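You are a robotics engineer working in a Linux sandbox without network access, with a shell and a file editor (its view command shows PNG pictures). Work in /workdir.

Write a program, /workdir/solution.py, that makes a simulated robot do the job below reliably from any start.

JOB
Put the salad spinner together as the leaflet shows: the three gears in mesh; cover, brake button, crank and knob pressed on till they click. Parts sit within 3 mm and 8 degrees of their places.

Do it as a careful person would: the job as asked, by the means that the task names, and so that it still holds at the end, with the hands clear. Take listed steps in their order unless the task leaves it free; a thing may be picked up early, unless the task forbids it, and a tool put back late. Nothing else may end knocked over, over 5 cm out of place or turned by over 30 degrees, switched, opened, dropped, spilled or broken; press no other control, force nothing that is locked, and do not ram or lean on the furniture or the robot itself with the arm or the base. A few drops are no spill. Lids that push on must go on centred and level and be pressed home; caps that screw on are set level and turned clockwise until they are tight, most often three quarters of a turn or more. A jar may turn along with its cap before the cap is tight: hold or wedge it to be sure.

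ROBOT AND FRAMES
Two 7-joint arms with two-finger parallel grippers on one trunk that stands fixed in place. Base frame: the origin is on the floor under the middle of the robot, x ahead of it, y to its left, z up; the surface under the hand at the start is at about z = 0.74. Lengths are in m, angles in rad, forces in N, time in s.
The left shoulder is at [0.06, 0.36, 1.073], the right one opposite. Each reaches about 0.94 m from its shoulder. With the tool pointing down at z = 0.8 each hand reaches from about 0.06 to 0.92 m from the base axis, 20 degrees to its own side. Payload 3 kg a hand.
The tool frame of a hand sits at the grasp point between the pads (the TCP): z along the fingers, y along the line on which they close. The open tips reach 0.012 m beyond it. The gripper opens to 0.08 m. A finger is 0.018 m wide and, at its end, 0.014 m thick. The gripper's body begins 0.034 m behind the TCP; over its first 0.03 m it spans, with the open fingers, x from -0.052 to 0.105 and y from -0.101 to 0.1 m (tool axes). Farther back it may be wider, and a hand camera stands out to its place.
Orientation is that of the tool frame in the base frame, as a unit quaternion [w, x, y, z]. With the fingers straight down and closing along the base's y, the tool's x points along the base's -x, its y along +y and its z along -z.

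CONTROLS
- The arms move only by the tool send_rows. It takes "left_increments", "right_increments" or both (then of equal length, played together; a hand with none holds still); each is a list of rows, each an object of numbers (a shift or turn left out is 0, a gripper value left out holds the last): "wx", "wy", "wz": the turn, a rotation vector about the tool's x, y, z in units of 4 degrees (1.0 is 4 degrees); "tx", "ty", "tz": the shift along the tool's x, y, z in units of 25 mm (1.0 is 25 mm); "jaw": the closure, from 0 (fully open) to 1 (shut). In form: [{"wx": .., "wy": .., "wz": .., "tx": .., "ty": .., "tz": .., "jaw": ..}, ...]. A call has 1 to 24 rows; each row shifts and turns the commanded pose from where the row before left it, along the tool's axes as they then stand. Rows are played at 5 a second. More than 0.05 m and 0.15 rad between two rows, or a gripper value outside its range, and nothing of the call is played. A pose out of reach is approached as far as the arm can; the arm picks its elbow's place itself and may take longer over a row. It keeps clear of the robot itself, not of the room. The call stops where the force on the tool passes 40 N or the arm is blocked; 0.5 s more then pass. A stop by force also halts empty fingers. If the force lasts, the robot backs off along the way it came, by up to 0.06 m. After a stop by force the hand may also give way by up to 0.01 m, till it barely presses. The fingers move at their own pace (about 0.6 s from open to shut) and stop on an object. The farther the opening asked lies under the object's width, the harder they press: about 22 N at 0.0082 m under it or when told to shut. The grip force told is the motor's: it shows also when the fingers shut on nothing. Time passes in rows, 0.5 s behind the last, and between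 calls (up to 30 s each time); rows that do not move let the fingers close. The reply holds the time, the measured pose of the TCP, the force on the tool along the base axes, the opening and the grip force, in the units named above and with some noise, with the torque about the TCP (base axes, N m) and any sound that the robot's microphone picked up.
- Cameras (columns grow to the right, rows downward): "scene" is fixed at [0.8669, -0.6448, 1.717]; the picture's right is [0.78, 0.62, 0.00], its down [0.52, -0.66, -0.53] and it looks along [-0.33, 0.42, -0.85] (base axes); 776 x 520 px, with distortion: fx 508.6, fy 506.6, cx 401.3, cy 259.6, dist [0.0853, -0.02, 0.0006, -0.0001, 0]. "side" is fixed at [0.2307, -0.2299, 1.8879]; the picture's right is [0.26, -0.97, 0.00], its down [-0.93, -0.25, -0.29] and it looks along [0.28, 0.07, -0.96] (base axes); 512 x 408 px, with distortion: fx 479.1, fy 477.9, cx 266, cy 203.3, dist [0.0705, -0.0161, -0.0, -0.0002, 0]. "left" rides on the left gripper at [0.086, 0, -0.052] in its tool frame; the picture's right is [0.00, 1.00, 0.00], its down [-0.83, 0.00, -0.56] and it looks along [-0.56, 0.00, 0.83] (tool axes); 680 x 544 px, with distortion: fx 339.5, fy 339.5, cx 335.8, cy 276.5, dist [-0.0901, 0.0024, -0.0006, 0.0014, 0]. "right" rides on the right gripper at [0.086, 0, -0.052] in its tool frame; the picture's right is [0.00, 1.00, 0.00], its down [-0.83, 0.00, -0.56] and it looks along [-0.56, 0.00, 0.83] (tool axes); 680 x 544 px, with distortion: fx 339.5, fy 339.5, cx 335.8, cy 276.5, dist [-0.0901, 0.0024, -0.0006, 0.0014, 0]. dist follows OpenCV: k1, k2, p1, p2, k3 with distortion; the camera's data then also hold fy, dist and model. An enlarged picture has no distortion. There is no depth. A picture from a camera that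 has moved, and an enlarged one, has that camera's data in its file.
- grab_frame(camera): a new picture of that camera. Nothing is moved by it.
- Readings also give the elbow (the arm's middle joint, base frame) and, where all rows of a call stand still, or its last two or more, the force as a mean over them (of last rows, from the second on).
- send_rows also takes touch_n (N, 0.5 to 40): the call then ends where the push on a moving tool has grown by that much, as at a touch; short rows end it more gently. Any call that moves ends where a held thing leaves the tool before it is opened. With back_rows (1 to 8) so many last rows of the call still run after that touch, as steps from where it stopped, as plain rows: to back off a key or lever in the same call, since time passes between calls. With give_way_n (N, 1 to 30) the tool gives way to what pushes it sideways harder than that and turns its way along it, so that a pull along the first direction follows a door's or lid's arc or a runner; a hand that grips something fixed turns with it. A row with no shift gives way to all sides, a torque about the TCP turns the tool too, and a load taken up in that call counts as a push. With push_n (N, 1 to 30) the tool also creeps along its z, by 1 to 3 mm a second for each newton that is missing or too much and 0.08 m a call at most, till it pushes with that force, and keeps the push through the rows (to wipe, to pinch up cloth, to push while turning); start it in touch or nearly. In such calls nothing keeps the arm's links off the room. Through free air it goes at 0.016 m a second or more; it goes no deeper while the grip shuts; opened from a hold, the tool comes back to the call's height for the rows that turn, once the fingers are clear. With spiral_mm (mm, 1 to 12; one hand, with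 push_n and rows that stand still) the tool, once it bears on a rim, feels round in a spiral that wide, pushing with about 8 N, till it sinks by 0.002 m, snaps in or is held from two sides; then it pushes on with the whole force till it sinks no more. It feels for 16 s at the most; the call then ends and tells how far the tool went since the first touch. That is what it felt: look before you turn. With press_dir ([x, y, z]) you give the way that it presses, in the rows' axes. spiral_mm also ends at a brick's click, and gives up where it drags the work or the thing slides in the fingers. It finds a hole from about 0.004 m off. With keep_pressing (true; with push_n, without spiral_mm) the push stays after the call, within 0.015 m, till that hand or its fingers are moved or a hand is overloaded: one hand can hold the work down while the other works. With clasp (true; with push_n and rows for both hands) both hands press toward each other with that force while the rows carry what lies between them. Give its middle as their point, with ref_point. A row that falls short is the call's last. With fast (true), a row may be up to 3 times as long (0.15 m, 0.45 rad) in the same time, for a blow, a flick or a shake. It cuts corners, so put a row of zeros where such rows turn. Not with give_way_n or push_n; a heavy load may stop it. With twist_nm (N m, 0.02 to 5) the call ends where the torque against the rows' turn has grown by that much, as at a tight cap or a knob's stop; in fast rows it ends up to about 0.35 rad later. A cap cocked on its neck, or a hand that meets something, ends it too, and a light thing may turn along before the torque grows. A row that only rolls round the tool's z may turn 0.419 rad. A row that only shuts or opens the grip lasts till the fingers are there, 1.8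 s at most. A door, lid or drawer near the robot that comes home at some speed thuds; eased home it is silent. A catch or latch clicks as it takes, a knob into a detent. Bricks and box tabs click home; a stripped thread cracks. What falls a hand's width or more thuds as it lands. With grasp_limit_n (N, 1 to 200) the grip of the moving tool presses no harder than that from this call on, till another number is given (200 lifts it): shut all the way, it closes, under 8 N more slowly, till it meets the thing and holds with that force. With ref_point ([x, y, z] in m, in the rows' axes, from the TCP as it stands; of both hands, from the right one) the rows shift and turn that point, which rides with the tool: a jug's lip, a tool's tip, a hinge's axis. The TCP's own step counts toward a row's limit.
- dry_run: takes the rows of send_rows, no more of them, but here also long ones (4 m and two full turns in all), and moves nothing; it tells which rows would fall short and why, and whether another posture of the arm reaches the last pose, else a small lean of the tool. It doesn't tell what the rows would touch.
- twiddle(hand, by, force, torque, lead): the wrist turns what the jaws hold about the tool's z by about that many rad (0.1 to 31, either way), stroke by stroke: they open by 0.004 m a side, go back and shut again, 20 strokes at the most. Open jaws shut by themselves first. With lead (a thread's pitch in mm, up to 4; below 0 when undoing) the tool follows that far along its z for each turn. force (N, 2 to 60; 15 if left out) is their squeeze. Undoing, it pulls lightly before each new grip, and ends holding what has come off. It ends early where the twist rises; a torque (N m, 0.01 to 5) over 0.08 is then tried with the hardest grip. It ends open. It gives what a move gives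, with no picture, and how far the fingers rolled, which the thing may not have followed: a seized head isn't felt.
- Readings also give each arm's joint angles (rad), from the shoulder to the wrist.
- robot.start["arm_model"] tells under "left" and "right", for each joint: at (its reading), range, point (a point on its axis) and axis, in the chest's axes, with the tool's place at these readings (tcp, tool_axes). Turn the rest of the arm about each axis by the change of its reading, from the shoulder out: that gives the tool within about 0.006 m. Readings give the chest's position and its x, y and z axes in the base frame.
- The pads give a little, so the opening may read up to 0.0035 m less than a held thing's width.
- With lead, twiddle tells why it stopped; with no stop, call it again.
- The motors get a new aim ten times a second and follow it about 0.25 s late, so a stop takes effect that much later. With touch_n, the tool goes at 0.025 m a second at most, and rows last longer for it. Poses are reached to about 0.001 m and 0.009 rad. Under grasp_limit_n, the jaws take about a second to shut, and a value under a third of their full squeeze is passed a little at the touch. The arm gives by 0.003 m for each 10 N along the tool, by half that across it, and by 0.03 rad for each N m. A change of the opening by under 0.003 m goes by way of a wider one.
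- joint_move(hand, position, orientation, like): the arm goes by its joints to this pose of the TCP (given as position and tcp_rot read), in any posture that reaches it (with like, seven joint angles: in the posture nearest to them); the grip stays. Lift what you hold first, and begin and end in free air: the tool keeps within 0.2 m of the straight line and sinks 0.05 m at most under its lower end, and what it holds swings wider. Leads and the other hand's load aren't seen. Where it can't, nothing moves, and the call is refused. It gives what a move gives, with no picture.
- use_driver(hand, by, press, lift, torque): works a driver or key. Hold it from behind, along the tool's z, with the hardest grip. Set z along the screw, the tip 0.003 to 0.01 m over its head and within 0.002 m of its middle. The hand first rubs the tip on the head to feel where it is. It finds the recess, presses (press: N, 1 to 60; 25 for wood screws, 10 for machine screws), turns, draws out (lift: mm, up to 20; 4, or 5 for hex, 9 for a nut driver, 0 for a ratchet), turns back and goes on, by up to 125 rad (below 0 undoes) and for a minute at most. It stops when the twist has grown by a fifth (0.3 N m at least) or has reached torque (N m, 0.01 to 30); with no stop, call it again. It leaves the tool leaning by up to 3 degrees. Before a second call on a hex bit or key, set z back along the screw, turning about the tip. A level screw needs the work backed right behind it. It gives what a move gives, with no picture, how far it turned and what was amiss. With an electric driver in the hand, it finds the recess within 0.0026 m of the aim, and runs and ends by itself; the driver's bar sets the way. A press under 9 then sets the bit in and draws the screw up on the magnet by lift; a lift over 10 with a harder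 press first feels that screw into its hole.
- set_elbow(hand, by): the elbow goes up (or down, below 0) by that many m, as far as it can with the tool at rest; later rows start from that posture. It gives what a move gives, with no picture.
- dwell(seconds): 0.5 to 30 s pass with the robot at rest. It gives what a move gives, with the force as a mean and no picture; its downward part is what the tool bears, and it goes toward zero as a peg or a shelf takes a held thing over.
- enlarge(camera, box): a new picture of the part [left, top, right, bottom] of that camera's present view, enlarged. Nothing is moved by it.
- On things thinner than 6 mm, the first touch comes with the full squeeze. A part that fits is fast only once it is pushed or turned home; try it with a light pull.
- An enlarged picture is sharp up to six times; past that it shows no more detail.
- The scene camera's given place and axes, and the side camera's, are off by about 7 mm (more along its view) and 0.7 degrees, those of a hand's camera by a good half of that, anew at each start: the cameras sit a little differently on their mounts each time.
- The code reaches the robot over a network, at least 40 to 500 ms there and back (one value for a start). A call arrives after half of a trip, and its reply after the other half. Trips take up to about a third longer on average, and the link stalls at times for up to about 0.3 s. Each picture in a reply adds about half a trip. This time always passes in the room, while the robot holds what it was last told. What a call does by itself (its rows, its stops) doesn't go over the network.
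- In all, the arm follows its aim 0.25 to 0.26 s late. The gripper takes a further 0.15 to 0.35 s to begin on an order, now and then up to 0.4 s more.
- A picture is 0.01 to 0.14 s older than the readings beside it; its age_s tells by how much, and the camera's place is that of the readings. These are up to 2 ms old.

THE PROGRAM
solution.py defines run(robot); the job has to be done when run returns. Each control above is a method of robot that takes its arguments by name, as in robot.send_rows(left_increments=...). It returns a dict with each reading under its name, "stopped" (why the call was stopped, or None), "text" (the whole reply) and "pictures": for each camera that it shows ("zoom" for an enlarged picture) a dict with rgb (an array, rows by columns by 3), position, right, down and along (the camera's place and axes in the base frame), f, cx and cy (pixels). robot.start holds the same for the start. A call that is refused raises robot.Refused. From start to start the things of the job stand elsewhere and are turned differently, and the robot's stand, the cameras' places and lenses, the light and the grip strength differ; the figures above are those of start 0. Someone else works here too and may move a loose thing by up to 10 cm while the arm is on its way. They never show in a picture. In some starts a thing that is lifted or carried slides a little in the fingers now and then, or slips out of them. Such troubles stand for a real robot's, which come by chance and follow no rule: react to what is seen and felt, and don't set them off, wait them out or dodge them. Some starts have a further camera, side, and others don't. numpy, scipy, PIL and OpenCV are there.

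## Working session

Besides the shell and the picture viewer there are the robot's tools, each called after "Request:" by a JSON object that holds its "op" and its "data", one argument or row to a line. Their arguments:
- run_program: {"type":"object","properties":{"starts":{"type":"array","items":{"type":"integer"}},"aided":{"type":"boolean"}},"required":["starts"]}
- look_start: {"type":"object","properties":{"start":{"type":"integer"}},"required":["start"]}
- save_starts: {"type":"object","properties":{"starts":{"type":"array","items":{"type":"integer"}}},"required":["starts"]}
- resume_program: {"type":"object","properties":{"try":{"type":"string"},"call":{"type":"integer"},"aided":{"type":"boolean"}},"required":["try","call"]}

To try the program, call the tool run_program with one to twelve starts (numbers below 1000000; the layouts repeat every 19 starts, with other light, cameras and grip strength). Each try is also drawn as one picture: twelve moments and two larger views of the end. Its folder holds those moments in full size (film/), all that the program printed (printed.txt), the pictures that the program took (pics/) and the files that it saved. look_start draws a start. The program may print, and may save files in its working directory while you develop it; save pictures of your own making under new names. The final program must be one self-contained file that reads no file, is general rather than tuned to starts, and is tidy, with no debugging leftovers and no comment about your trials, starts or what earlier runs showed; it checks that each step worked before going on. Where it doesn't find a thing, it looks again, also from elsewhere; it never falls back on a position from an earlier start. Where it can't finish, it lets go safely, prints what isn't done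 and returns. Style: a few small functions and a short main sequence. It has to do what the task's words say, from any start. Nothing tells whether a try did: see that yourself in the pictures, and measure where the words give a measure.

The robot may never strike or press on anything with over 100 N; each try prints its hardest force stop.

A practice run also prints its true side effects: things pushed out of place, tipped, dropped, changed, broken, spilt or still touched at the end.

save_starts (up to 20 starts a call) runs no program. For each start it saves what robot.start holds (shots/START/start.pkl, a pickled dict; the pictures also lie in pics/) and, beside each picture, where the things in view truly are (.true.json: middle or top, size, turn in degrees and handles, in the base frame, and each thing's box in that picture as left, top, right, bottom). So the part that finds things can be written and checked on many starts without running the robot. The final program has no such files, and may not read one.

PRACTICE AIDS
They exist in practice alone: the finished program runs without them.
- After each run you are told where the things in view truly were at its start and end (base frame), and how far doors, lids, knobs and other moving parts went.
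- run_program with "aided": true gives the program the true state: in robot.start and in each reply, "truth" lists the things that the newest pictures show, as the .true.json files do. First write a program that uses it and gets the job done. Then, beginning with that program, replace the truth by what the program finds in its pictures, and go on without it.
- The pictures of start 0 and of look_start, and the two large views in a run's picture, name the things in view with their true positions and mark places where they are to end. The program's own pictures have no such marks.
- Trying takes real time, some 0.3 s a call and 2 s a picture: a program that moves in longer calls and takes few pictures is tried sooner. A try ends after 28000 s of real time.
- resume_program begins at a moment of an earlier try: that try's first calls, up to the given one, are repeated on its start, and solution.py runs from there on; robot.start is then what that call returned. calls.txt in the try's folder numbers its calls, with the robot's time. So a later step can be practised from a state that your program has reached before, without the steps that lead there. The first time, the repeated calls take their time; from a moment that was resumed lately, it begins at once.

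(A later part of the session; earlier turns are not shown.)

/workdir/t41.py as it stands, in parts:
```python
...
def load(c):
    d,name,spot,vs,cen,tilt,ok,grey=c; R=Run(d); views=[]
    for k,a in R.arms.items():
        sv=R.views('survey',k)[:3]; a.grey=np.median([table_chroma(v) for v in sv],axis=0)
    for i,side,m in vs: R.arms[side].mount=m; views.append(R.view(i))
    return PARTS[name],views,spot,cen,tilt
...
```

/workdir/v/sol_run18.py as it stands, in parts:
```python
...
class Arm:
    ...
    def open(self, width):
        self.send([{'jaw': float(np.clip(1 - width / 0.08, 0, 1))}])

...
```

Request:
{"op": "run_program", "data": {
  "starts": [1001,1002,1003,1004,1005,1007,1008,1009,1010,1011,1012,1013]
}}

```text
start 1001: the program ran to its end; ended at 952 s after 532 calls; force stops 0; side effects: none; picture: runs/018_start1001/film.png
truly, at the start (base frame, m): spinner bowl middle [0.677, -0.005, 0.784], turned -96.0 degrees; spinner basket middle [0.824, 0.376, 0.786], turned -11.0 degrees; drive disc middle [0.654, 0.2, 0.775], turned -178.0 degrees; spinner lid middle [0.719, -0.235, 0.768], turned 103.0 degrees; small gear middle [0.501, 0.328, 0.744], turned 156.0 degrees; idler gear middle [0.691, 0.441, 0.757], turned -71.0 degrees; large gear middle [0.572, 0.428, 0.772], turned 123.0 degrees; gear cover middle [0.583, -0.5, 0.766], turned -43.0 degrees; brake button middle [0.529, 0.11, 0.751], turned 70.0 degrees; spinner crank middle [0.502, 0.053, 0.753], turned 77.0 degrees; spinner knob middle [0.802, -0.378, 0.766], turned -17.0 degrees; prep board middle [0.674, -0.287, 0.746], turned -91.0 degrees; prep board middle [0.7, 0.277, 0.746], turned -88.0 degrees
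truly, at the end (base frame, m): spinner bowl middle [0.677, -0.006, 0.784], turned -96.0 degrees; spinner basket middle [0.677, -0.006, 0.782], turned 1.0 degrees; drive disc middle [0.677, -0.006, 0.829], turned -177.0 degrees; spinner lid middle [0.677, -0.006, 0.838], turned -85.0 degrees; small gear middle [0.677, -0.006, 0.847], turned 93.0 degrees; idler gear middle [0.697, -0.02, 0.847], turned -82.0 degrees; large gear middle [0.681, -0.051, 0.863], turned 95.0 degrees; gear cover middle [0.679, -0.034, 0.851], turned -85.0 degrees; brake button middle [0.671, 0.048, 0.843], turned 66.0 degrees; spinner crank middle [0.679, -0.033, 0.884], turned 96.0 degrees; spinner knob middle [0.677, -0.013, 0.892], turned -10.0 degrees
lid: it is no longer where it was seen
cover: it slipped out of the fingers
The salad spinner is put together.

start 1002: the program ran to its end; ended at 828 s after 480 calls; force stops 0; side effects: none; picture: runs/018_start1002/film.png
truly, at the start (base frame, m): spinner bowl middle [0.526, -0.143, 0.784], turned -89.0 degrees; spinner basket middle [0.618, 0.289, 0.786], turned 177.0 degrees; drive disc middle [0.584, 0.041, 0.775], turned -90.0 degrees; spinner lid middle [0.531, -0.344, 0.768], turned -172.0 degrees; small gear middle [0.348, -0.002, 0.744], turned 171.0 degrees; idler gear middle [0.408, -0.015, 0.757], turned -50.0 degrees; large gear middle [0.364, 0.174, 0.76], turned -89.0 degrees; gear cover middle [0.686, -0.516, 0.768], turned -18.0 degrees; brake button middle [0.676, -0.175, 0.751], turned 156.0 degrees; spinner crank middle [0.376, -0.322, 0.759], turned 172.0 degrees; spinner knob middle [0.386, -0.564, 0.754], turned -108.0 degrees; prep board middle [0.534, -0.421, 0.746], turned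 -90.0 degrees; prep board middle [0.534, 0.131, 0.746], turned -90.0 degrees; spinner leaflet middle [0.814, -0.065, 0.873], turned -94.0 degrees
truly, at the end (base frame, m): spinner bowl middle [0.526, -0.143, 0.784], turned -89.0 degrees; spinner basket middle [0.526, -0.143, 0.782], turned -173.0 degrees; drive disc middle [0.526, -0.143, 0.829], turned -61.0 degrees; spinner lid middle [0.527, -0.143, 0.838], turned -65.0 degrees; small gear middle [0.526, -0.143, 0.847], turned 113.0 degrees; idler gear middle [0.551, -0.15, 0.847], turned 4.0 degrees; large gear middle [0.546, -0.184, 0.863], turned -74.0 degrees; gear cover middle [0.538, -0.169, 0.851], turned -65.0 degrees; brake button middle [0.504, -0.094, 0.843], turned -90.0 degrees; spinner crank middle [0.541, -0.167, 0.884], turned 106.0 degrees; spinner knob middle [0.536, -0.148, 0.892], turned -85.0 degrees; prep board middle [0.534, -0.421, 0.746], turned -90.0 degrees
brake button: there is no way to take hold of it
crank: the fingers did not close on it
The salad spinner is put together.

start 1003: the program ran to its end; ended at 901 s after 463 calls; force stops 0; side effects: none; picture: runs/018_start1003/film.png
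truly, at the start (base frame, m): spinner bowl middle [0.583, -0.148, 0.784], turned -87.0 degrees; spinner basket middle [0.655, 0.275, 0.786], turned 17.0 degrees; drive disc middle [0.634, 0.041, 0.775], turned -90.0 degrees; spinner lid middle [0.626, -0.343, 0.768], turned -90.0 degrees; small gear middle [0.404, 0.136, 0.744], turned 74.0 degrees; idler gear middle [0.48, 0.242, 0.757], turned 51.0 degrees; large gear middle [0.41, -0.135, 0.76], turned -97.0 degrees; gear cover middle [0.496, -0.621, 0.767], turned -94.0 degrees; brake button middle [0.427, -0.457, 0.751], turned -31.0 degrees; spinner crank middle [0.441, -0.295, 0.761], turned -172.0 degrees; spinner knob middle [0.511, -0.474, 0.766], turned 12.0 degrees; prep board middle [0.584, -0.421, 0.746], turned -90.0 degrees; prep board middle [0.584, 0.131, 0.746], turned -90.0 degrees
truly, at the end (base frame, m): spinner bowl middle [0.583, -0.146, 0.784], turned -85.0 degrees; spinner basket middle [0.584, -0.146, 0.782], turned 2.0 degrees; drive disc middle [0.583, -0.146, 0.829], turned -60.0 degrees; spinner lid middle [0.583, -0.146, 0.838], turned -63.0 degrees; small gear middle [0.584, -0.146, 0.847], turned 119.0 degrees; idler gear middle [0.608, -0.152, 0.847], turned 60.0 degrees; large gear middle [0.604, -0.187, 0.863], turned -67.0 degrees; gear cover middle [0.596, -0.171, 0.851], turned -63.0 degrees; brake button middle [0.559, -0.098, 0.843], turned 50.0 degrees; spinner crank middle [0.597, -0.17, 0.884], turned 112.0 degrees; spinner knob middle [0.59, -0.152, 0.892], turned 9.0 degrees; prep board middle [0.584, -0.421, 0.746], turned -90.0 degrees
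The salad spinner is put together.

start 1004: the program ran to its end; ended at 963 s after 529 calls; force stops 0; side effects: none; picture: runs/018_start1004/film.png
truly, at the start (base frame, m): spinner bowl middle [0.687, 0.058, 0.784], turned -90.0 degrees; spinner basket middle [0.553, 0.237, 0.786], turned 179.0 degrees; drive disc middle [0.726, 0.254, 0.775], turned -87.0 degrees; spinner lid middle [0.727, -0.148, 0.768], turned -94.0 degrees; small gear middle [0.677, 0.45, 0.756], turned 165.0 degrees; idler gear middle [0.659, 0.395, 0.757], turned 17.0 degrees; large gear middle [0.552, 0.026, 0.76], turned -54.0 degrees; gear cover middle [0.554, -0.175, 0.771], turned 63.0 degrees; brake button middle [0.506, -0.369, 0.751], turned 176.0 degrees; spinner crank middle [0.832, -0.351, 0.753], turned 134.0 degrees; spinner knob middle [0.642, -0.384, 0.766], turned 127.0 degrees; prep board middle [0.68, -0.223, 0.746], turned -94.0 degrees; prep board middle [0.672, 0.341, 0.746], turned -87.0 degrees
truly, at the end (base frame, m): spinner bowl middle [0.687, 0.059, 0.784], turned -90.0 degrees; spinner basket middle [0.687, 0.058, 0.782], turned 173.0 degrees; drive disc middle [0.688, 0.059, 0.829], turned -61.0 degrees; spinner lid middle [0.688, 0.059, 0.838], turned -59.0 degrees; small gear middle [0.688, 0.058, 0.847], turned 119.0 degrees; idler gear middle [0.713, 0.054, 0.847], turned 3.0 degrees; large gear middle [0.712, 0.02, 0.863], turned -62.0 degrees; gear cover middle [0.703, 0.035, 0.851], turned -59.0 degrees; brake button middle [0.661, 0.105, 0.843], turned -92.0 degrees; spinner crank middle [0.703, 0.036, 0.884], turned 119.0 degrees; spinner knob middle [0.694, 0.053, 0.892], turned 123.0 degrees
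idler gear: it slipped out of the fingers
idler gear: it is no longer where it was seen
The salad spinner is put together.

start 1005: the program ran to its end; ended at 835 s after 480 calls; force stops 0; side effects: none; picture: runs/018_start1005/film.png
truly, at the start (base frame, m): spinner bowl middle [0.631, 0.1, 0.784], turned -92.0 degrees; spinner basket middle [0.742, 0.534, 0.786], turned -58.0 degrees; drive disc middle [0.684, 0.291, 0.775], turned -90.0 degrees; spinner lid middle [0.676, -0.093, 0.768], turned -90.0 degrees; small gear middle [0.461, 0.326, 0.744], turned -160.0 degrees; idler gear middle [0.54, 0.291, 0.757], turned -158.0 degrees; large gear middle [0.452, 0.199, 0.76], turned -112.0 degrees; gear cover middle [0.658, -0.273, 0.771], turned 22.0 degrees; brake button middle [0.462, -0.055, 0.751], turned 30.0 degrees; spinner crank middle [0.788, -0.297, 0.759], turned -39.0 degrees; spinner knob middle [0.568, -0.368, 0.754], turned 87.0 degrees; prep board middle [0.634, -0.171, 0.746], turned -90.0 degrees; prep board middle [0.634, 0.381, 0.746], turned -90.0 degrees; spinner leaflet middle [0.933, 0.153, 0.873], turned -100.0 degrees
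truly, at the end (base frame, m): spinner bowl middle [0.727, 0.087, 0.784], turned -93.0 degrees; spinner basket middle [0.726, 0.087, 0.782], turned -62.0 degrees; drive disc middle [0.726, 0.087, 0.829], turned -60.0 degrees; spinner lid middle [0.727, 0.087, 0.838], turned -59.0 degrees; small gear middle [0.726, 0.087, 0.847], turned 121.0 degrees; idler gear middle [0.751, 0.083, 0.847], turned -148.0 degrees; large gear middle [0.75, 0.048, 0.863], turned -150.0 degrees; gear cover middle [0.741, 0.063, 0.851], turned -59.0 degrees; brake button middle [0.699, 0.133, 0.843], turned 29.0 degrees; spinner crank middle [0.741, 0.064, 0.884], turned 121.0 degrees; spinner knob middle [0.731, 0.081, 0.892], turned 61.0 degrees
The salad spinner is put together.

start 1007: the program ran to its end; ended at 942 s after 480 calls; force stops 0; side effects: none; picture: runs/018_start1007/film.png
truly, at the start (base frame, m): spinner bowl middle [0.596, -0.099, 0.784], turned -89.0 degrees; spinner basket middle [0.656, 0.299, 0.786], turned -14.0 degrees; drive disc middle [0.667, 0.09, 0.775], turned -180.0 degrees; spinner lid middle [0.632, -0.307, 0.768], turned -176.0 degrees; small gear middle [0.418, 0.33, 0.744], turned -113.0 degrees; idler gear middle [0.452, 0.071, 0.754], turned -156.0 degrees; large gear middle [0.519, 0.118, 0.772], turned 176.0 degrees; gear cover middle [0.666, -0.553, 0.769], turned -113.0 degrees; brake button middle [0.541, -0.526, 0.763], turned 44.0 degrees; spinner crank middle [0.441, -0.102, 0.753], turned -64.0 degrees; spinner knob middle [0.557, -0.448, 0.766], turned 38.0 degrees; prep board middle [0.587, -0.37, 0.746], turned -91.0 degrees; prep board middle [0.59, 0.179, 0.746], turned -91.0 degrees; spinner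 leaflet middle [0.873, -0.023, 0.873], turned -93.0 degrees
truly, at the end (base frame, m): spinner bowl middle [0.599, -0.099, 0.784], turned -84.0 degrees; spinner basket middle [0.6, -0.099, 0.782], turned 2.0 degrees; drive disc middle [0.599, -0.099, 0.829], turned -178.0 degrees; spinner lid middle [0.599, -0.099, 0.838], turned -84.0 degrees; small gear middle [0.599, -0.099, 0.847], turned -94.0 degrees; idler gear middle [0.62, -0.112, 0.847], turned -40.0 degrees; large gear middle [0.604, -0.144, 0.863], turned -167.0 degrees; gear cover middle [0.602, -0.127, 0.851], turned -84.0 degrees; brake button middle [0.593, -0.045, 0.843], turned 52.0 degrees; spinner crank middle [0.6, -0.126, 0.884], turned 103.0 degrees; spinner knob middle [0.596, -0.107, 0.892], turned 51.0 degrees
small gear: it is no longer where it was seen
The salad spinner is put together.

start 1008: the program ran to its end; ended at 1432 s after 642 calls; force stops 1, the hardest at 40 N; side effects: none; picture: runs/018_start1008/film.png
truly, at the start (base frame, m): spinner bowl middle [0.589, 0.005, 0.784], turned -90.0 degrees; spinner basket middle [0.641, 0.426, 0.786], turned 77.0 degrees; drive disc middle [0.634, 0.191, 0.775], turned -90.0 degrees; spinner lid middle [0.626, -0.193, 0.768], turned -90.0 degrees; small gear middle [0.427, 0.372, 0.744], turned -28.0 degrees; idler gear middle [0.453, 0.454, 0.752], turned 22.0 degrees; large gear middle [0.437, 0.075, 0.76], turned 38.0 degrees; gear cover middle [0.714, -0.405, 0.769], turned -55.0 degrees; brake button middle [0.458, -0.309, 0.763], turned -102.0 degrees; spinner crank middle [0.404, -0.112, 0.753], turned -74.0 degrees; spinner knob middle [0.411, -0.237, 0.752], turned -99.0 degrees; prep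 board middle [0.584, 0.281, 0.746], turned -90.0 degrees; prep board middle [0.584, -0.271, 0.746], turned -90.0 degrees; spinner leaflet middle [0.889, 0.026, 0.873], turned -75.0 degrees
truly, at the end (base frame, m): spinner bowl middle [0.586, 0.005, 0.784], turned -89.0 degrees; spinner basket middle [0.586, 0.006, 0.782], turned 61.0 degrees; drive disc middle [0.586, 0.006, 0.829], turned -59.0 degrees; spinner lid middle [0.586, 0.006, 0.838], turned -59.0 degrees; small gear middle [0.586, 0.006, 0.847], turned -59.0 degrees; idler gear middle [0.61, 0.002, 0.847], turned 63.0 degrees; large gear middle [0.609, -0.032, 0.863], turned 28.0 degrees; gear cover middle [0.6, -0.018, 0.851], turned -59.0 degrees; brake button middle [0.558, 0.053, 0.843], turned -95.0 degrees; spinner crank middle [0.6, -0.016, 0.884], turned 119.0 degrees; spinner knob middle [0.591, 0.001, 0.892], turned -159.0 degrees
small gear: it has shifted in the fingers
brake button: it slipped out of the fingers
crank: it slipped out of the fingers
The salad spinner is put together.

start 1009: the program ran to its end; ended at 1201 s after 556 calls; force stops 0; side effects: none; picture: runs/018_start1009/film.png
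truly, at the start (base frame, m): spinner bowl middle [0.486, -0.094, 0.784], turned -94.0 degrees; spinner basket middle [0.58, 0.351, 0.786], turned -46.0 degrees; drive disc middle [0.533, 0.132, 0.775], turned 28.0 degrees; spinner lid middle [0.526, -0.293, 0.768], turned -90.0 degrees; small gear middle [0.328, 0.104, 0.744], turned 49.0 degrees; idler gear middle [0.302, 0.26, 0.745], turned 75.0 degrees; large gear middle [0.388, 0.368, 0.767], turned 64.0 degrees; gear cover middle [0.631, -0.479, 0.768], turned 179.0 degrees; brake button middle [0.616, -0.172, 0.751], turned 111.0 degrees; spinner crank middle [0.295, -0.204, 0.753], turned -43.0 degrees; spinner knob middle [0.391, -0.313, 0.766], turned -125.0 degrees; spinner leaflet middle [0.783, -0.134, 0.873], turned -78.0 degrees; prep board middle [0.484, -0.371, 0.746], turned -90.0 degrees; prep board middle [0.48, 0.187, 0.746], turned -87.0 degrees
truly, at the end (base frame, m): spinner bowl middle [0.486, -0.094, 0.784], turned -93.0 degrees; spinner basket middle [0.486, -0.094, 0.782], turned -60.0 degrees; drive disc middle [0.486, -0.094, 0.829], turned 1.0 degrees; spinner lid middle [0.487, -0.094, 0.838], turned -89.0 degrees; small gear middle [0.486, -0.094, 0.847], turned 91.0 degrees; idler gear middle [0.506, -0.109, 0.847], turned 65.0 degrees; large gear middle [0.488, -0.139, 0.863], turned 85.0 degrees; gear cover middle [0.487, -0.122, 0.851], turned -89.0 degrees; brake button middle [0.486, -0.04, 0.843], turned 74.0 degrees; spinner crank middle [0.49, -0.121, 0.884], turned 85.0 degrees; spinner knob middle [0.492, -0.101, 0.892], turned -125.0 degrees
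idler gear: it slipped out of the fingers
knob: it is no longer where it was seen
The salad spinner is put together.

start 1010: the program ran to its end; ended at 974 s after 467 calls; force stops 0; side effects: none; picture: runs/018_start1010/film.png
truly, at the start (base frame, m): spinner bowl middle [0.546, -0.044, 0.784], turned -89.0 degrees; spinner basket middle [0.584, 0.362, 0.786], turned -132.0 degrees; drive disc middle [0.584, 0.141, 0.775], turned -90.0 degrees; spinner lid middle [0.575, -0.237, 0.768], turned -90.0 degrees; small gear middle [0.412, 0.449, 0.744], turned -47.0 degrees; idler gear middle [0.385, 0.397, 0.745], turned 89.0 degrees; large gear middle [0.451, 0.133, 0.772], turned -144.0 degrees; gear cover middle [0.645, -0.428, 0.771], turned 104.0 degrees; brake button middle [0.696, -0.287, 0.751], turned -25.0 degrees; spinner crank middle [0.363, -0.033, 0.753], turned 19.0 degrees; spinner knob middle [0.518, -0.522, 0.754], turned -57.0 degrees; prep board middle [0.534, 0.231, 0.746], turned -90.0 degrees; spinner leaflet middle [0.828, -0.062, 0.873], turned -89.0 degrees; prep board middle [0.533, -0.316, 0.746], turned -90.0 degrees
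truly, at the end (base frame, m): spinner bowl middle [0.546, -0.044, 0.784], turned -89.0 degrees; spinner basket middle [0.547, -0.044, 0.782], turned -121.0 degrees; drive disc middle [0.547, -0.044, 0.829], turned -53.0 degrees; spinner lid middle [0.547, -0.043, 0.838], turned -59.0 degrees; small gear middle [0.546, -0.044, 0.847], turned -50.0 degrees; idler gear middle [0.571, -0.047, 0.847], turned 84.0 degrees; large gear middle [0.57, -0.082, 0.863], turned -146.0 degrees; gear cover middle [0.561, -0.067, 0.851], turned -59.0 degrees; brake button middle [0.519, 0.003, 0.843], turned 34.0 degrees; spinner crank middle [0.56, -0.067, 0.884], turned 124.0 degrees; spinner knob middle [0.55, -0.051, 0.892], turned -52.0 degrees
The salad spinner is put together.

start 1011: the program ran to its end; ended at 1303 s after 632 calls; force stops 0; side effects: none; picture: runs/018_start1011/film.png
truly, at the start (base frame, m): spinner bowl middle [0.639, -0.095, 0.784], turned -90.0 degrees; spinner basket middle [0.694, 0.371, 0.783], turned -165.0 degrees; drive disc middle [0.684, 0.091, 0.775], turned -90.0 degrees; spinner lid middle [0.676, -0.293, 0.768], turned -90.0 degrees; small gear middle [0.449, 0.096, 0.744], turned 48.0 degrees; idler gear middle [0.475, 0.035, 0.745], turned -171.0 degrees; large gear middle [0.514, 0.386, 0.76], turned -34.0 degrees; gear cover middle [0.703, -0.575, 0.767], turned -115.0 degrees; brake button middle [0.486, -0.488, 0.751], turned 95.0 degrees; spinner crank middle [0.467, -0.243, 0.753], turned 8.0 degrees; spinner knob middle [0.557, -0.337, 0.766], turned 55.0 degrees; prep board middle [0.634, 0.181, 0.746], turned -90.0 degrees; prep board middle [0.634, -0.371, 0.746], turned -90.0 degrees
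truly, at the end (base frame, m): spinner bowl middle [0.639, -0.095, 0.784], turned -90.0 degrees; spinner basket middle [0.639, -0.096, 0.782], turned -177.0 degrees; drive disc middle [0.639, -0.095, 0.829], turned -57.0 degrees; spinner lid middle [0.638, -0.095, 0.838], turned -60.0 degrees; small gear middle [0.639, -0.095, 0.847], turned 123.0 degrees; idler gear middle [0.663, -0.099, 0.847], turned -180.0 degrees; large gear middle [0.661, -0.134, 0.863], turned -59.0 degrees; gear cover middle [0.652, -0.119, 0.851], turned -60.0 degrees; brake button middle [0.611, -0.048, 0.843], turned -141.0 degrees; spinner crank middle [0.651, -0.119, 0.884], turned 123.0 degrees; spinner knob middle [0.64, -0.103, 0.892], turned 53.0 degrees
small gear: it slipped out of the fingers
crank: it slipped out of the fingers
crank: it slipped out of the fingers
The salad spinner is put together.

start 1012: the program ran to its end; ended at 1024 s after 565 calls; force stops 0; side effects: none; picture: runs/018_start1012/film.png
truly, at the start (base frame, m): spinner bowl middle [0.618, -0.102, 0.784], turned 6.0 degrees; spinner basket middle [0.7, 0.288, 0.786], turned 66.0 degrees; drive disc middle [0.634, 0.091, 0.775], turned -90.0 degrees; spinner lid middle [0.615, -0.311, 0.768], turned -91.0 degrees; small gear middle [0.425, 0.224, 0.744], turned -15.0 degrees; idler gear middle [0.488, 0.069, 0.757], turned 66.0 degrees; large gear middle [0.396, 0.035, 0.76], turned 135.0 degrees; gear cover middle [0.478, -0.572, 0.768], turned 117.0 degrees; brake button middle [0.741, -0.441, 0.751], turned 7.0 degrees; spinner crank middle [0.399, -0.401, 0.753], turned 97.0 degrees; spinner knob middle [0.491, -0.26, 0.766], turned 120.0 degrees; prep board middle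 [0.584, 0.181, 0.746], turned -90.0 degrees; prep board middle [0.573, -0.388, 0.746], turned -91.0 degrees
truly, at the end (base frame, m): spinner bowl middle [0.618, -0.102, 0.784], turned 6.0 degrees; spinner basket middle [0.619, -0.103, 0.782], turned 55.0 degrees; drive disc middle [0.618, -0.102, 0.829], turned -68.0 degrees; spinner lid middle [0.619, -0.102, 0.838], turned -116.0 degrees; small gear middle [0.619, -0.102, 0.847], turned -160.0 degrees; idler gear middle [0.629, -0.124, 0.847], turned 76.0 degrees; large gear middle [0.599, -0.142, 0.863], turned 146.0 degrees; gear cover middle [0.606, -0.127, 0.851], turned -116.0 degrees; brake button middle [0.643, -0.053, 0.843], turned 10.0 degrees; spinner crank middle [0.609, -0.127, 0.884], turned 55.0 degrees; spinner knob middle [0.62, -0.111, 0.892], turned 117.0 degrees
lid: it slipped out of the fingers
small gear: it would not go on
The salad spinner is put together.

start 1013: the program ran to its end; ended at 899 s after 479 calls; force stops 0; side effects: none; picture: runs/018_start1013/film.png
truly, at the start (base frame, m): spinner bowl middle [0.631, -0.043, 0.784], turned -90.0 degrees; spinner basket middle [0.682, 0.319, 0.786], turned -90.0 degrees; drive disc middle [0.684, 0.141, 0.775], turned -90.0 degrees; spinner lid middle [0.679, -0.245, 0.768], turned -91.0 degrees; small gear middle [0.757, 0.466, 0.744], turned 58.0 degrees; idler gear middle [0.493, -0.024, 0.745], turned -154.0 degrees; large gear middle [0.504, 0.255, 0.772], turned -28.0 degrees; gear cover middle [0.639, -0.482, 0.771], turned -120.0 degrees; brake button middle [0.738, -0.377, 0.763], turned -39.0 degrees; spinner crank middle [0.448, -0.258, 0.753], turned 107.0 degrees; spinner knob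 middle [0.556, -0.169, 0.766], turned -89.0 degrees; prep board middle [0.634, 0.231, 0.746], turned -90.0 degrees; prep board middle [0.635, -0.322, 0.746], turned -91.0 degrees
truly, at the end (base frame, m): spinner bowl middle [0.633, -0.044, 0.784], turned -89.0 degrees; spinner basket middle [0.633, -0.045, 0.782], turned -90.0 degrees; drive disc middle [0.633, -0.044, 0.829], turned -29.0 degrees; spinner lid middle [0.633, -0.044, 0.838], turned -117.0 degrees; small gear middle [0.633, -0.044, 0.847], turned 61.0 degrees; idler gear middle [0.643, -0.067, 0.847], turned -53.0 degrees; large gear middle [0.613, -0.085, 0.863], turned -30.0 degrees; gear cover middle [0.621, -0.069, 0.851], turned -117.0 degrees; brake button middle [0.658, 0.004, 0.843], turned -29.0 degrees; spinner crank middle [0.622, -0.069, 0.884], turned 60.0 degrees; spinner knob middle [0.632, -0.052, 0.892], turned -95.0 degrees
The salad spinner is put together.
```

```bash
cd /workdir; ls runs/018_start1001 runs/018_start1001/film; head -c 600 runs/018_start1001/printed.txt; cat > t45.py <<'EOF'
import pickle,glob,numpy as np
w=lambda a,p:(a+p/2)%p-p/2
for f in sorted(glob.glob('runs/01[024]_*/log.pkl')):
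    L=pickle.load(open(f,'rb')); t={}
    for n,k,r,st in L:
        for x in r.get('truth',[]): t[x['name']]=x
    if t['spinner knob']['centre'][2]<.88: continue
    y=lambda n:t[n]['yaw']
    print(f[5:-8],'disc/basket %.1f small/disc %.1f crank/large %.1f cover/lid %.1f'%(w(y('drive disc')-y('spinner basket'),60),w(y('small gear')-y('drive disc'),90),w(y('spinner crank')-y('large gear'),90),w(y('gear cover')-y('spinner lid'),360)),'tilts',[round(t[n]['tilt']) for n in('small gear','idler gear','large gear','gear cover','brake button','spinner crank','spinner knob')])
EOF
python3 t45.py
```

```text
runs/018_start1001:
calls.txt
film
film.png
pics
printed.txt
solution.py

runs/018_start1001/film:
00_0s.png
01_25s.png
02_67s.png
03_98s.png
04_154s.png
05_215s.png
06_318s.png
07_397s.png
08_554s.png
09_687s.png
10_896s.png
11_952s.png
lid: it is no longer where it was seen
cover: it slipped out of the fingers
The salad spinner is put together.
010_start10 disc/basket 9.0 small/disc 7.0 crank/large 0.0 cover/lid 0.0 tilts [0, 0, 7, 0, 0, 7, 7]
010_start11 disc/basket 8.0 small/disc 7.0 crank/large 0.0 cover/lid 0.0 tilts [0, 0, 6, 0, 0, 6, 6]
010_start12 disc/basket 8.0 small/disc 7.0 crank/large 0.0 cover/lid 0.0 tilts [0, 0, 6, 0, 0, 6, 6]
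010_start18 disc/basket 9.0 small/disc 6.0 crank/large 1.0 cover/lid 0.0 tilts [0, 0, 6, 0, 0, 7, 7]
010_start2 disc/basket 8.0 small/disc 7.0 crank/large 6.0 cover/lid 1.0 tilts [1, 0, 7, 0, 0, 7, 7]
010_start8 disc/basket 8.0 small/disc 7.0 crank/large 0.0 cover/lid 0.0 tilts [0, 0, 7, 0, 0, 7, 7]
010_start9 disc/basket 9.0 small/disc 6.0 crank/large 1.0 cover/lid 0.0 tilts [0, 0, 6, 0, 0, 6, 6]
012_start13 disc/basket 1.0 small/disc -2.0 crank/large 0.0 cover/lid 1.0 tilts [0, 0, 3, 0, 0, 3, 3]
012_start14 disc/basket 0.0 small/disc 3.0 crank/large 0.0 cover/lid 0.0 tilts [0, 0, 3, 0, 0, 3, 3]
012_start15 disc/basket 0.0 small/disc -2.0 crank/large 0.0 cover/lid 0.0 tilts [0, 0, 3, 0, 0, 3, 3]
012_start16 disc/basket 1.0 small/disc 4.0 crank/large 0.0 cover/lid 0.0 tilts [0, 0, 3, 0, 0, 3, 3]
012_start17 disc/basket -8.0 small/disc 0.0 crank/large 0.0 cover/lid 1.0 tilts [0, 180, 3, 0, 0, 3, 3]
012_start19 disc/basket -3.0 small/disc -1.0 crank/large 0.0 cover/lid 0.0 tilts [0, 0, 3, 0, 0, 3, 3]
012_start20 disc/basket 2.0 small/disc -3.0 crank/large 0.0 cover/lid 0.0 tilts [0, 0, 3, 0, 0, 3, 3]
012_start28 disc/basket -4.0 small/disc 0.0 crank/large 1.0 cover/lid 0.0 tilts [1, 0, 3, 0, 0, 3, 3]
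012_start29 disc/basket 0.0 small/disc 0.0 crank/large 0.0 cover/lid 1.0 tilts [1, 0, 3, 0, 0, 3, 3]
012_start4 disc/basket 1.0 small/disc 0.0 crank/large 1.0 cover/lid 0.0 tilts [0, 0, 3, 0, 0, 3, 3]
012_start5 disc/basket -8.0 small/disc 0.0 crank/large 0.0 cover/lid 0.0 tilts [0, 0, 3, 0, 0, 3, 3]
012_start7 disc/basket 0.0 small/disc -5.0 crank/large 1.0 cover/lid 0.0 tilts [0, 0, 3, 0, 0, 3, 3]
014_start39 disc/basket -2.0 small/disc 0.0 crank/large 0.0 cover/lid -1.0 tilts [0, 0, 3, 0, 0, 3, 3]
014_start40 disc/basket 0.0 small/disc 7.0 crank/large 6.0 cover/lid 0.0 tilts [0, 0, 3, 0, 0, 3, 3]
014_start41 disc/basket -3.0 small/disc -4.0 crank/large 1.0 cover/lid 1.0 tilts [0, 0, 3, 0, 0, 3, 3]
014_start46 disc/basket -3.0 small/disc -3.0 crank/large 1.0 cover/lid 0.0 tilts [0, 0, 3, 0, 0, 3, 3]
014_start47 disc/basket -1.0 small/disc 3.0 crank/large 0.0 cover/lid 0.0 tilts [0, 0, 3, 0, 0, 3, 3]
014_start48 disc/basket -2.0 small/disc -3.0 crank/large 0.0 cover/lid 0.0 tilts [0, 0, 3, 0, 0, 3, 3]
014_start49 disc/basket 1.0 small/disc 0.0 crank/large 0.0 cover/lid -1.0 tilts [0, 0, 3, 0, 0, 3, 3]
014_start50 disc/basket -1.0 small/disc -2.0 crank/large 0.0 cover/lid 0.0 tilts [0, 0, 3, 0, 0, 3, 3]
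014_start52 disc/basket 1.0 small/disc 0.0 crank/large 0.0 cover/lid 0.0 tilts [0, 0, 3, 0, 0, 3, 3]
```

```bash
cd /workdir; cat > t46.py <<'EOF'
import pickle,glob,numpy as np,sys
w=lambda a,p:(a+p/2)%p-p/2
for f in sorted(glob.glob('runs/01[2467]_*/log.pkl')):
    L=pickle.load(open(f,'rb')); t={}; out=[]; last=None; att=0
    for n,k,r,st in L:
        tr={x['name']:x for x in r.get('truth',[])}
        if 'drive disc' in tr and 'spinner basket' in tr:
            d,b=tr['drive disc'],tr['spinner basket']
            if np.linalg.norm(np.array(d['centre'][:2])-b['centre'][:2])<.01:
                v=(round(d['yaw']),round(b['yaw'])); on=d['centre'][2]<.831
                if last is None or abs(v[0]-last[0])>2 or abs(v[1]-last[1])>2 or on!=last[2]:
                    out.append('%s%s:%d,%d(%d)'%('' if on else '^',st.replace('inspect','i').replace('insert','in')[:8],*v,w(v[0]-v[1],60))); last=(*v,on)
    if any(abs(int(o.split('(')[1][:-1]))>4 for o in out if o[0]!='^'): print(f[5:-8],*out)
EOF
python3 t46.py | cut -c1-250; grep -A14 "===== disc" runs/012_start5/trace.txt | cut -c1-170
```

```text
012_start17 ^in disc:-92,-62(-30) ^in disc:-61,-61(0) press di:-61,-61(0) let_go i:-86,-78(-8)
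012_start28 ^in disc:122,152(-30) ^in disc:148,153(-5) press di:148,153(-5)
012_start5 ^in disc:-90,61(29) ^press di:-90,67(23) ^in disc:-61,67(-8) press di:-62,66(-8)
014_start39 ^in disc:-95,62(23) ^press di:-94,72(14) ^in disc:-63,72(-15) press di:-63,62(-5)
016_start58 ^in disc:-89,85(6) press di:-90,85(5)
016_start59 ^in disc:-1,-48(-13) press di:0,-57(-3) ^in disc:-7,-57(-10) press di:-6,-58(-8)
016_start62 ^in disc:-88,58(-26) ^press di:-89,55(-24) ^in disc:-60,55(5) press di:-60,55(5)
016_start67 ^in disc:94,-94(8) ^in disc:91,-94(5) let_go d:91,-95(6) ^in disc:87,-95(2) ^in disc:119,-94(-27) ^in disc:149,-95(4) ^in disc:179,-95(-26) ^in disc:125,-95(-20) ^press di:123,-108(-9) let_go d:124,-108(-8) ^in disc:109,-109(-22) ^press d
016_start75 ^in disc:-62,145(-27) ^press di:-61,141(-22) ^in disc:-31,141(8) press di:-31,141(8) ^in disc:-68,139(-27) ^in disc:-39,138(3) press di:-39,138(3)
017_start64 ^in disc:-139,152(9) ^in disc:-142,152(6) press di:-142,152(6)
017_start80 ^in disc:-82,-172(-30) ^press di:-84,-168(24) ^in disc:-55,-168(-7) press di:-55,-168(-7)
017_start89 ^in disc:151,-2(-27) ^in disc:-179,-4(5) press di:-178,-3(5) ^in disc:-150,-3(-27) ^in disc:-120,-4(4) press di:-120,-4(4)
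  278 #135  ===== disc
  278 #136  choose left 102 tool tilt 0 lean 0 head -84 -> [ 617.4 -102.3  806.2] yaw -1.2 tilt 0.0 head -83 turn 0 [ 0.   0.  28.5] 0s
  288 #142    fit disc 1 moved [0.2 0.1 0.1] yaw -0.0 tilt 0.3 q 0.73 | err [ 0.  -0.1  1.1] true tilt 0 yaw -90
  300 #150  picked disc opening 12.4 off [-0.1 -0.   0.1]
  304 #152    in hand moved [-0.3  0.   0.3] [-0.1  0.  -0.7] q 0.65 | err [ 0.4 -0.7  1.1] true tilt 0 yaw -90
  311 #157    pre off [-0.1  0.5 14.9] [ 0.   0.4 -0.1]
  314 #158     push touch off [ 0.9 -0.4  6. ] F [0.0, -0.9, 0.0] open 0.0124 stopped in row 13 (left hand): the force on the to
  317 #159     push 3 off [ 1.  -0.5  5.9] F [-0.5, 0.65, 2.48] open 0.0124 
  321 #160     push 4 off [ 0.3 -0.6  5.6] F [0.4, 0.2, 2.9] open 0.0124 
  321 #160    press False
  324 #162    in hand moved [ 0. -0.  0.] [ 0.1  0.  -1.3] q 0.66 | err [-0.  -0.2  0.7] true tilt 0 yaw -90
  333 #167    pre off [-0.1  0.2 15.5] [-0.3  0.2  0.2]
  337 #168     push touch off [ 0.1 -0.1  1. ] F [1.2, -0.3, 0.1] open 0.0124 stopped in row 17 (left hand): the force on the to
  340 #169     push 3 off [ 0.1 -0.2  1. ] F [-0.45, 0.39, 2.45] open 0.0124 
  340 #169    press True
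```

```bash
cd /workdir; grep -n -i "force\b.*limit\|passed" runs/018_start1008/calls.txt | cut -c1-220 | head; sed -n 100,103p runs/018_start1008/calls.txt | cut -c1-200; python3 - <<'EOF'
import glob,cv2,numpy as np,os
ims=[]
for d in sorted(glob.glob('runs/018_*')):
    f=sorted(glob.glob(d+'/pics/*.png'),key=lambda f:int(os.path.basename(f).split('_')[0]))
    im=cv2.resize(cv2.imread(f[-2]),(400,320),interpolation=cv2.INTER_AREA); im=cv2.convertScaleAbs(im,alpha=235/np.percentile(im,99.5))
    cv2.putText(im,d[-4:],(5,20),0,.7,(255,255,0),2); ims.append(im)
cv2.imwrite('pics/x.png',np.vstack([np.hstack(ims[i:i+4]) for i in range(0,12,4)]))
EOF
```

```text
100 262.2 s enlarge
101 271.4 s send_rows
102 272.5 s send_rows
103 273.0 s dry_run
```

View /workdir/pics/x.png

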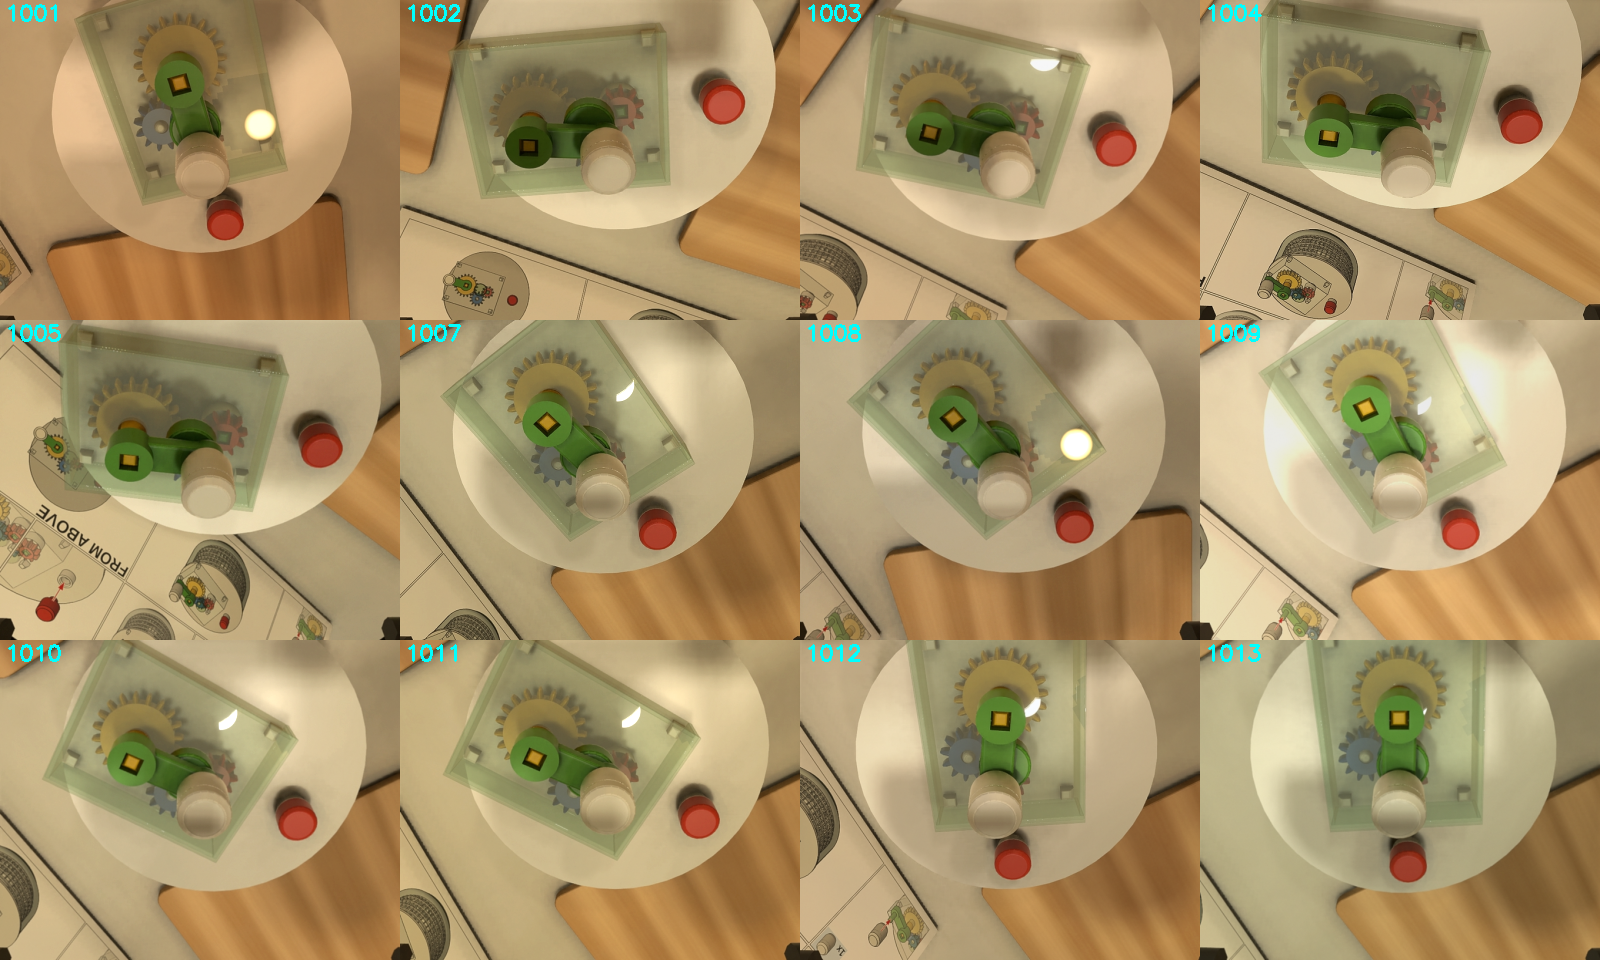

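```bash
cd /workdir; cat > t47.py <<'EOF'
import glob,cv2,numpy as np,os,sys
ims=[]
for d in sorted(glob.glob('runs/%s_*'%sys.argv[1])):
    f=sorted(glob.glob(d+'/pics/*.png'),key=lambda f:int(os.path.basename(f).split('_')[0])); best=None
    for g in f[-45:]:
        im=cv2.imread(g); L=np.log(cv2.GaussianBlur(im,(0,0),2).astype(np.float32)+20)[...,::-1]; c=L[...,::2]-L[...,1:2]
        c=c-np.median(c[L.sum(2)>np.percentile(L.sum(2),60)],axis=0); a=np.degrees(np.arctan2(c[...,1],c[...,0])); s=np.hypot(c[...,0],c[...,1])
        m=[(abs((a-h+180)%360-180)<w)&(s>k) for h,w,k in((-5,25,.35),(122,25,.25),(-78,16,.45))]
        if min(x.sum() for x in m)>600:
            p=[np.median(np.argwhere(x),axis=0) for x in m]
            if np.linalg.norm(p[0]-p[1])<130 and np.linalg.norm(p[2]-p[1])<170:
                sc=min(m[0].sum(),m[1].sum())
                if best is None or sc>best[0]: best=sc,im,(p[0]+2*p[1]+p[2])/4
    if best is None: ims.append(np.zeros((380,380,3),np.uint8)); continue
    im=cv2.getRectSubPix(best[1],(270,270),tuple(float(v) for v in best[2][::-1])); im=cv2.resize(im,(380,380),interpolation=cv2.INTER_CUBIC); im=cv2.convertScaleAbs(im,alpha=245/np.percentile(im,99))
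    cv2.putText(im,d[-4:],(5,20),0,.7,(0,0,0),2); ims.append(im)
ims+=[0*ims[0]]*(-len(ims)%4)
cv2.imwrite('pics/x.png',np.vstack([np.hstack(ims[i:i+4]) for i in range(0,len(ims),4)]))
EOF
python3 t47.py 018
```

```text
(no output)
```

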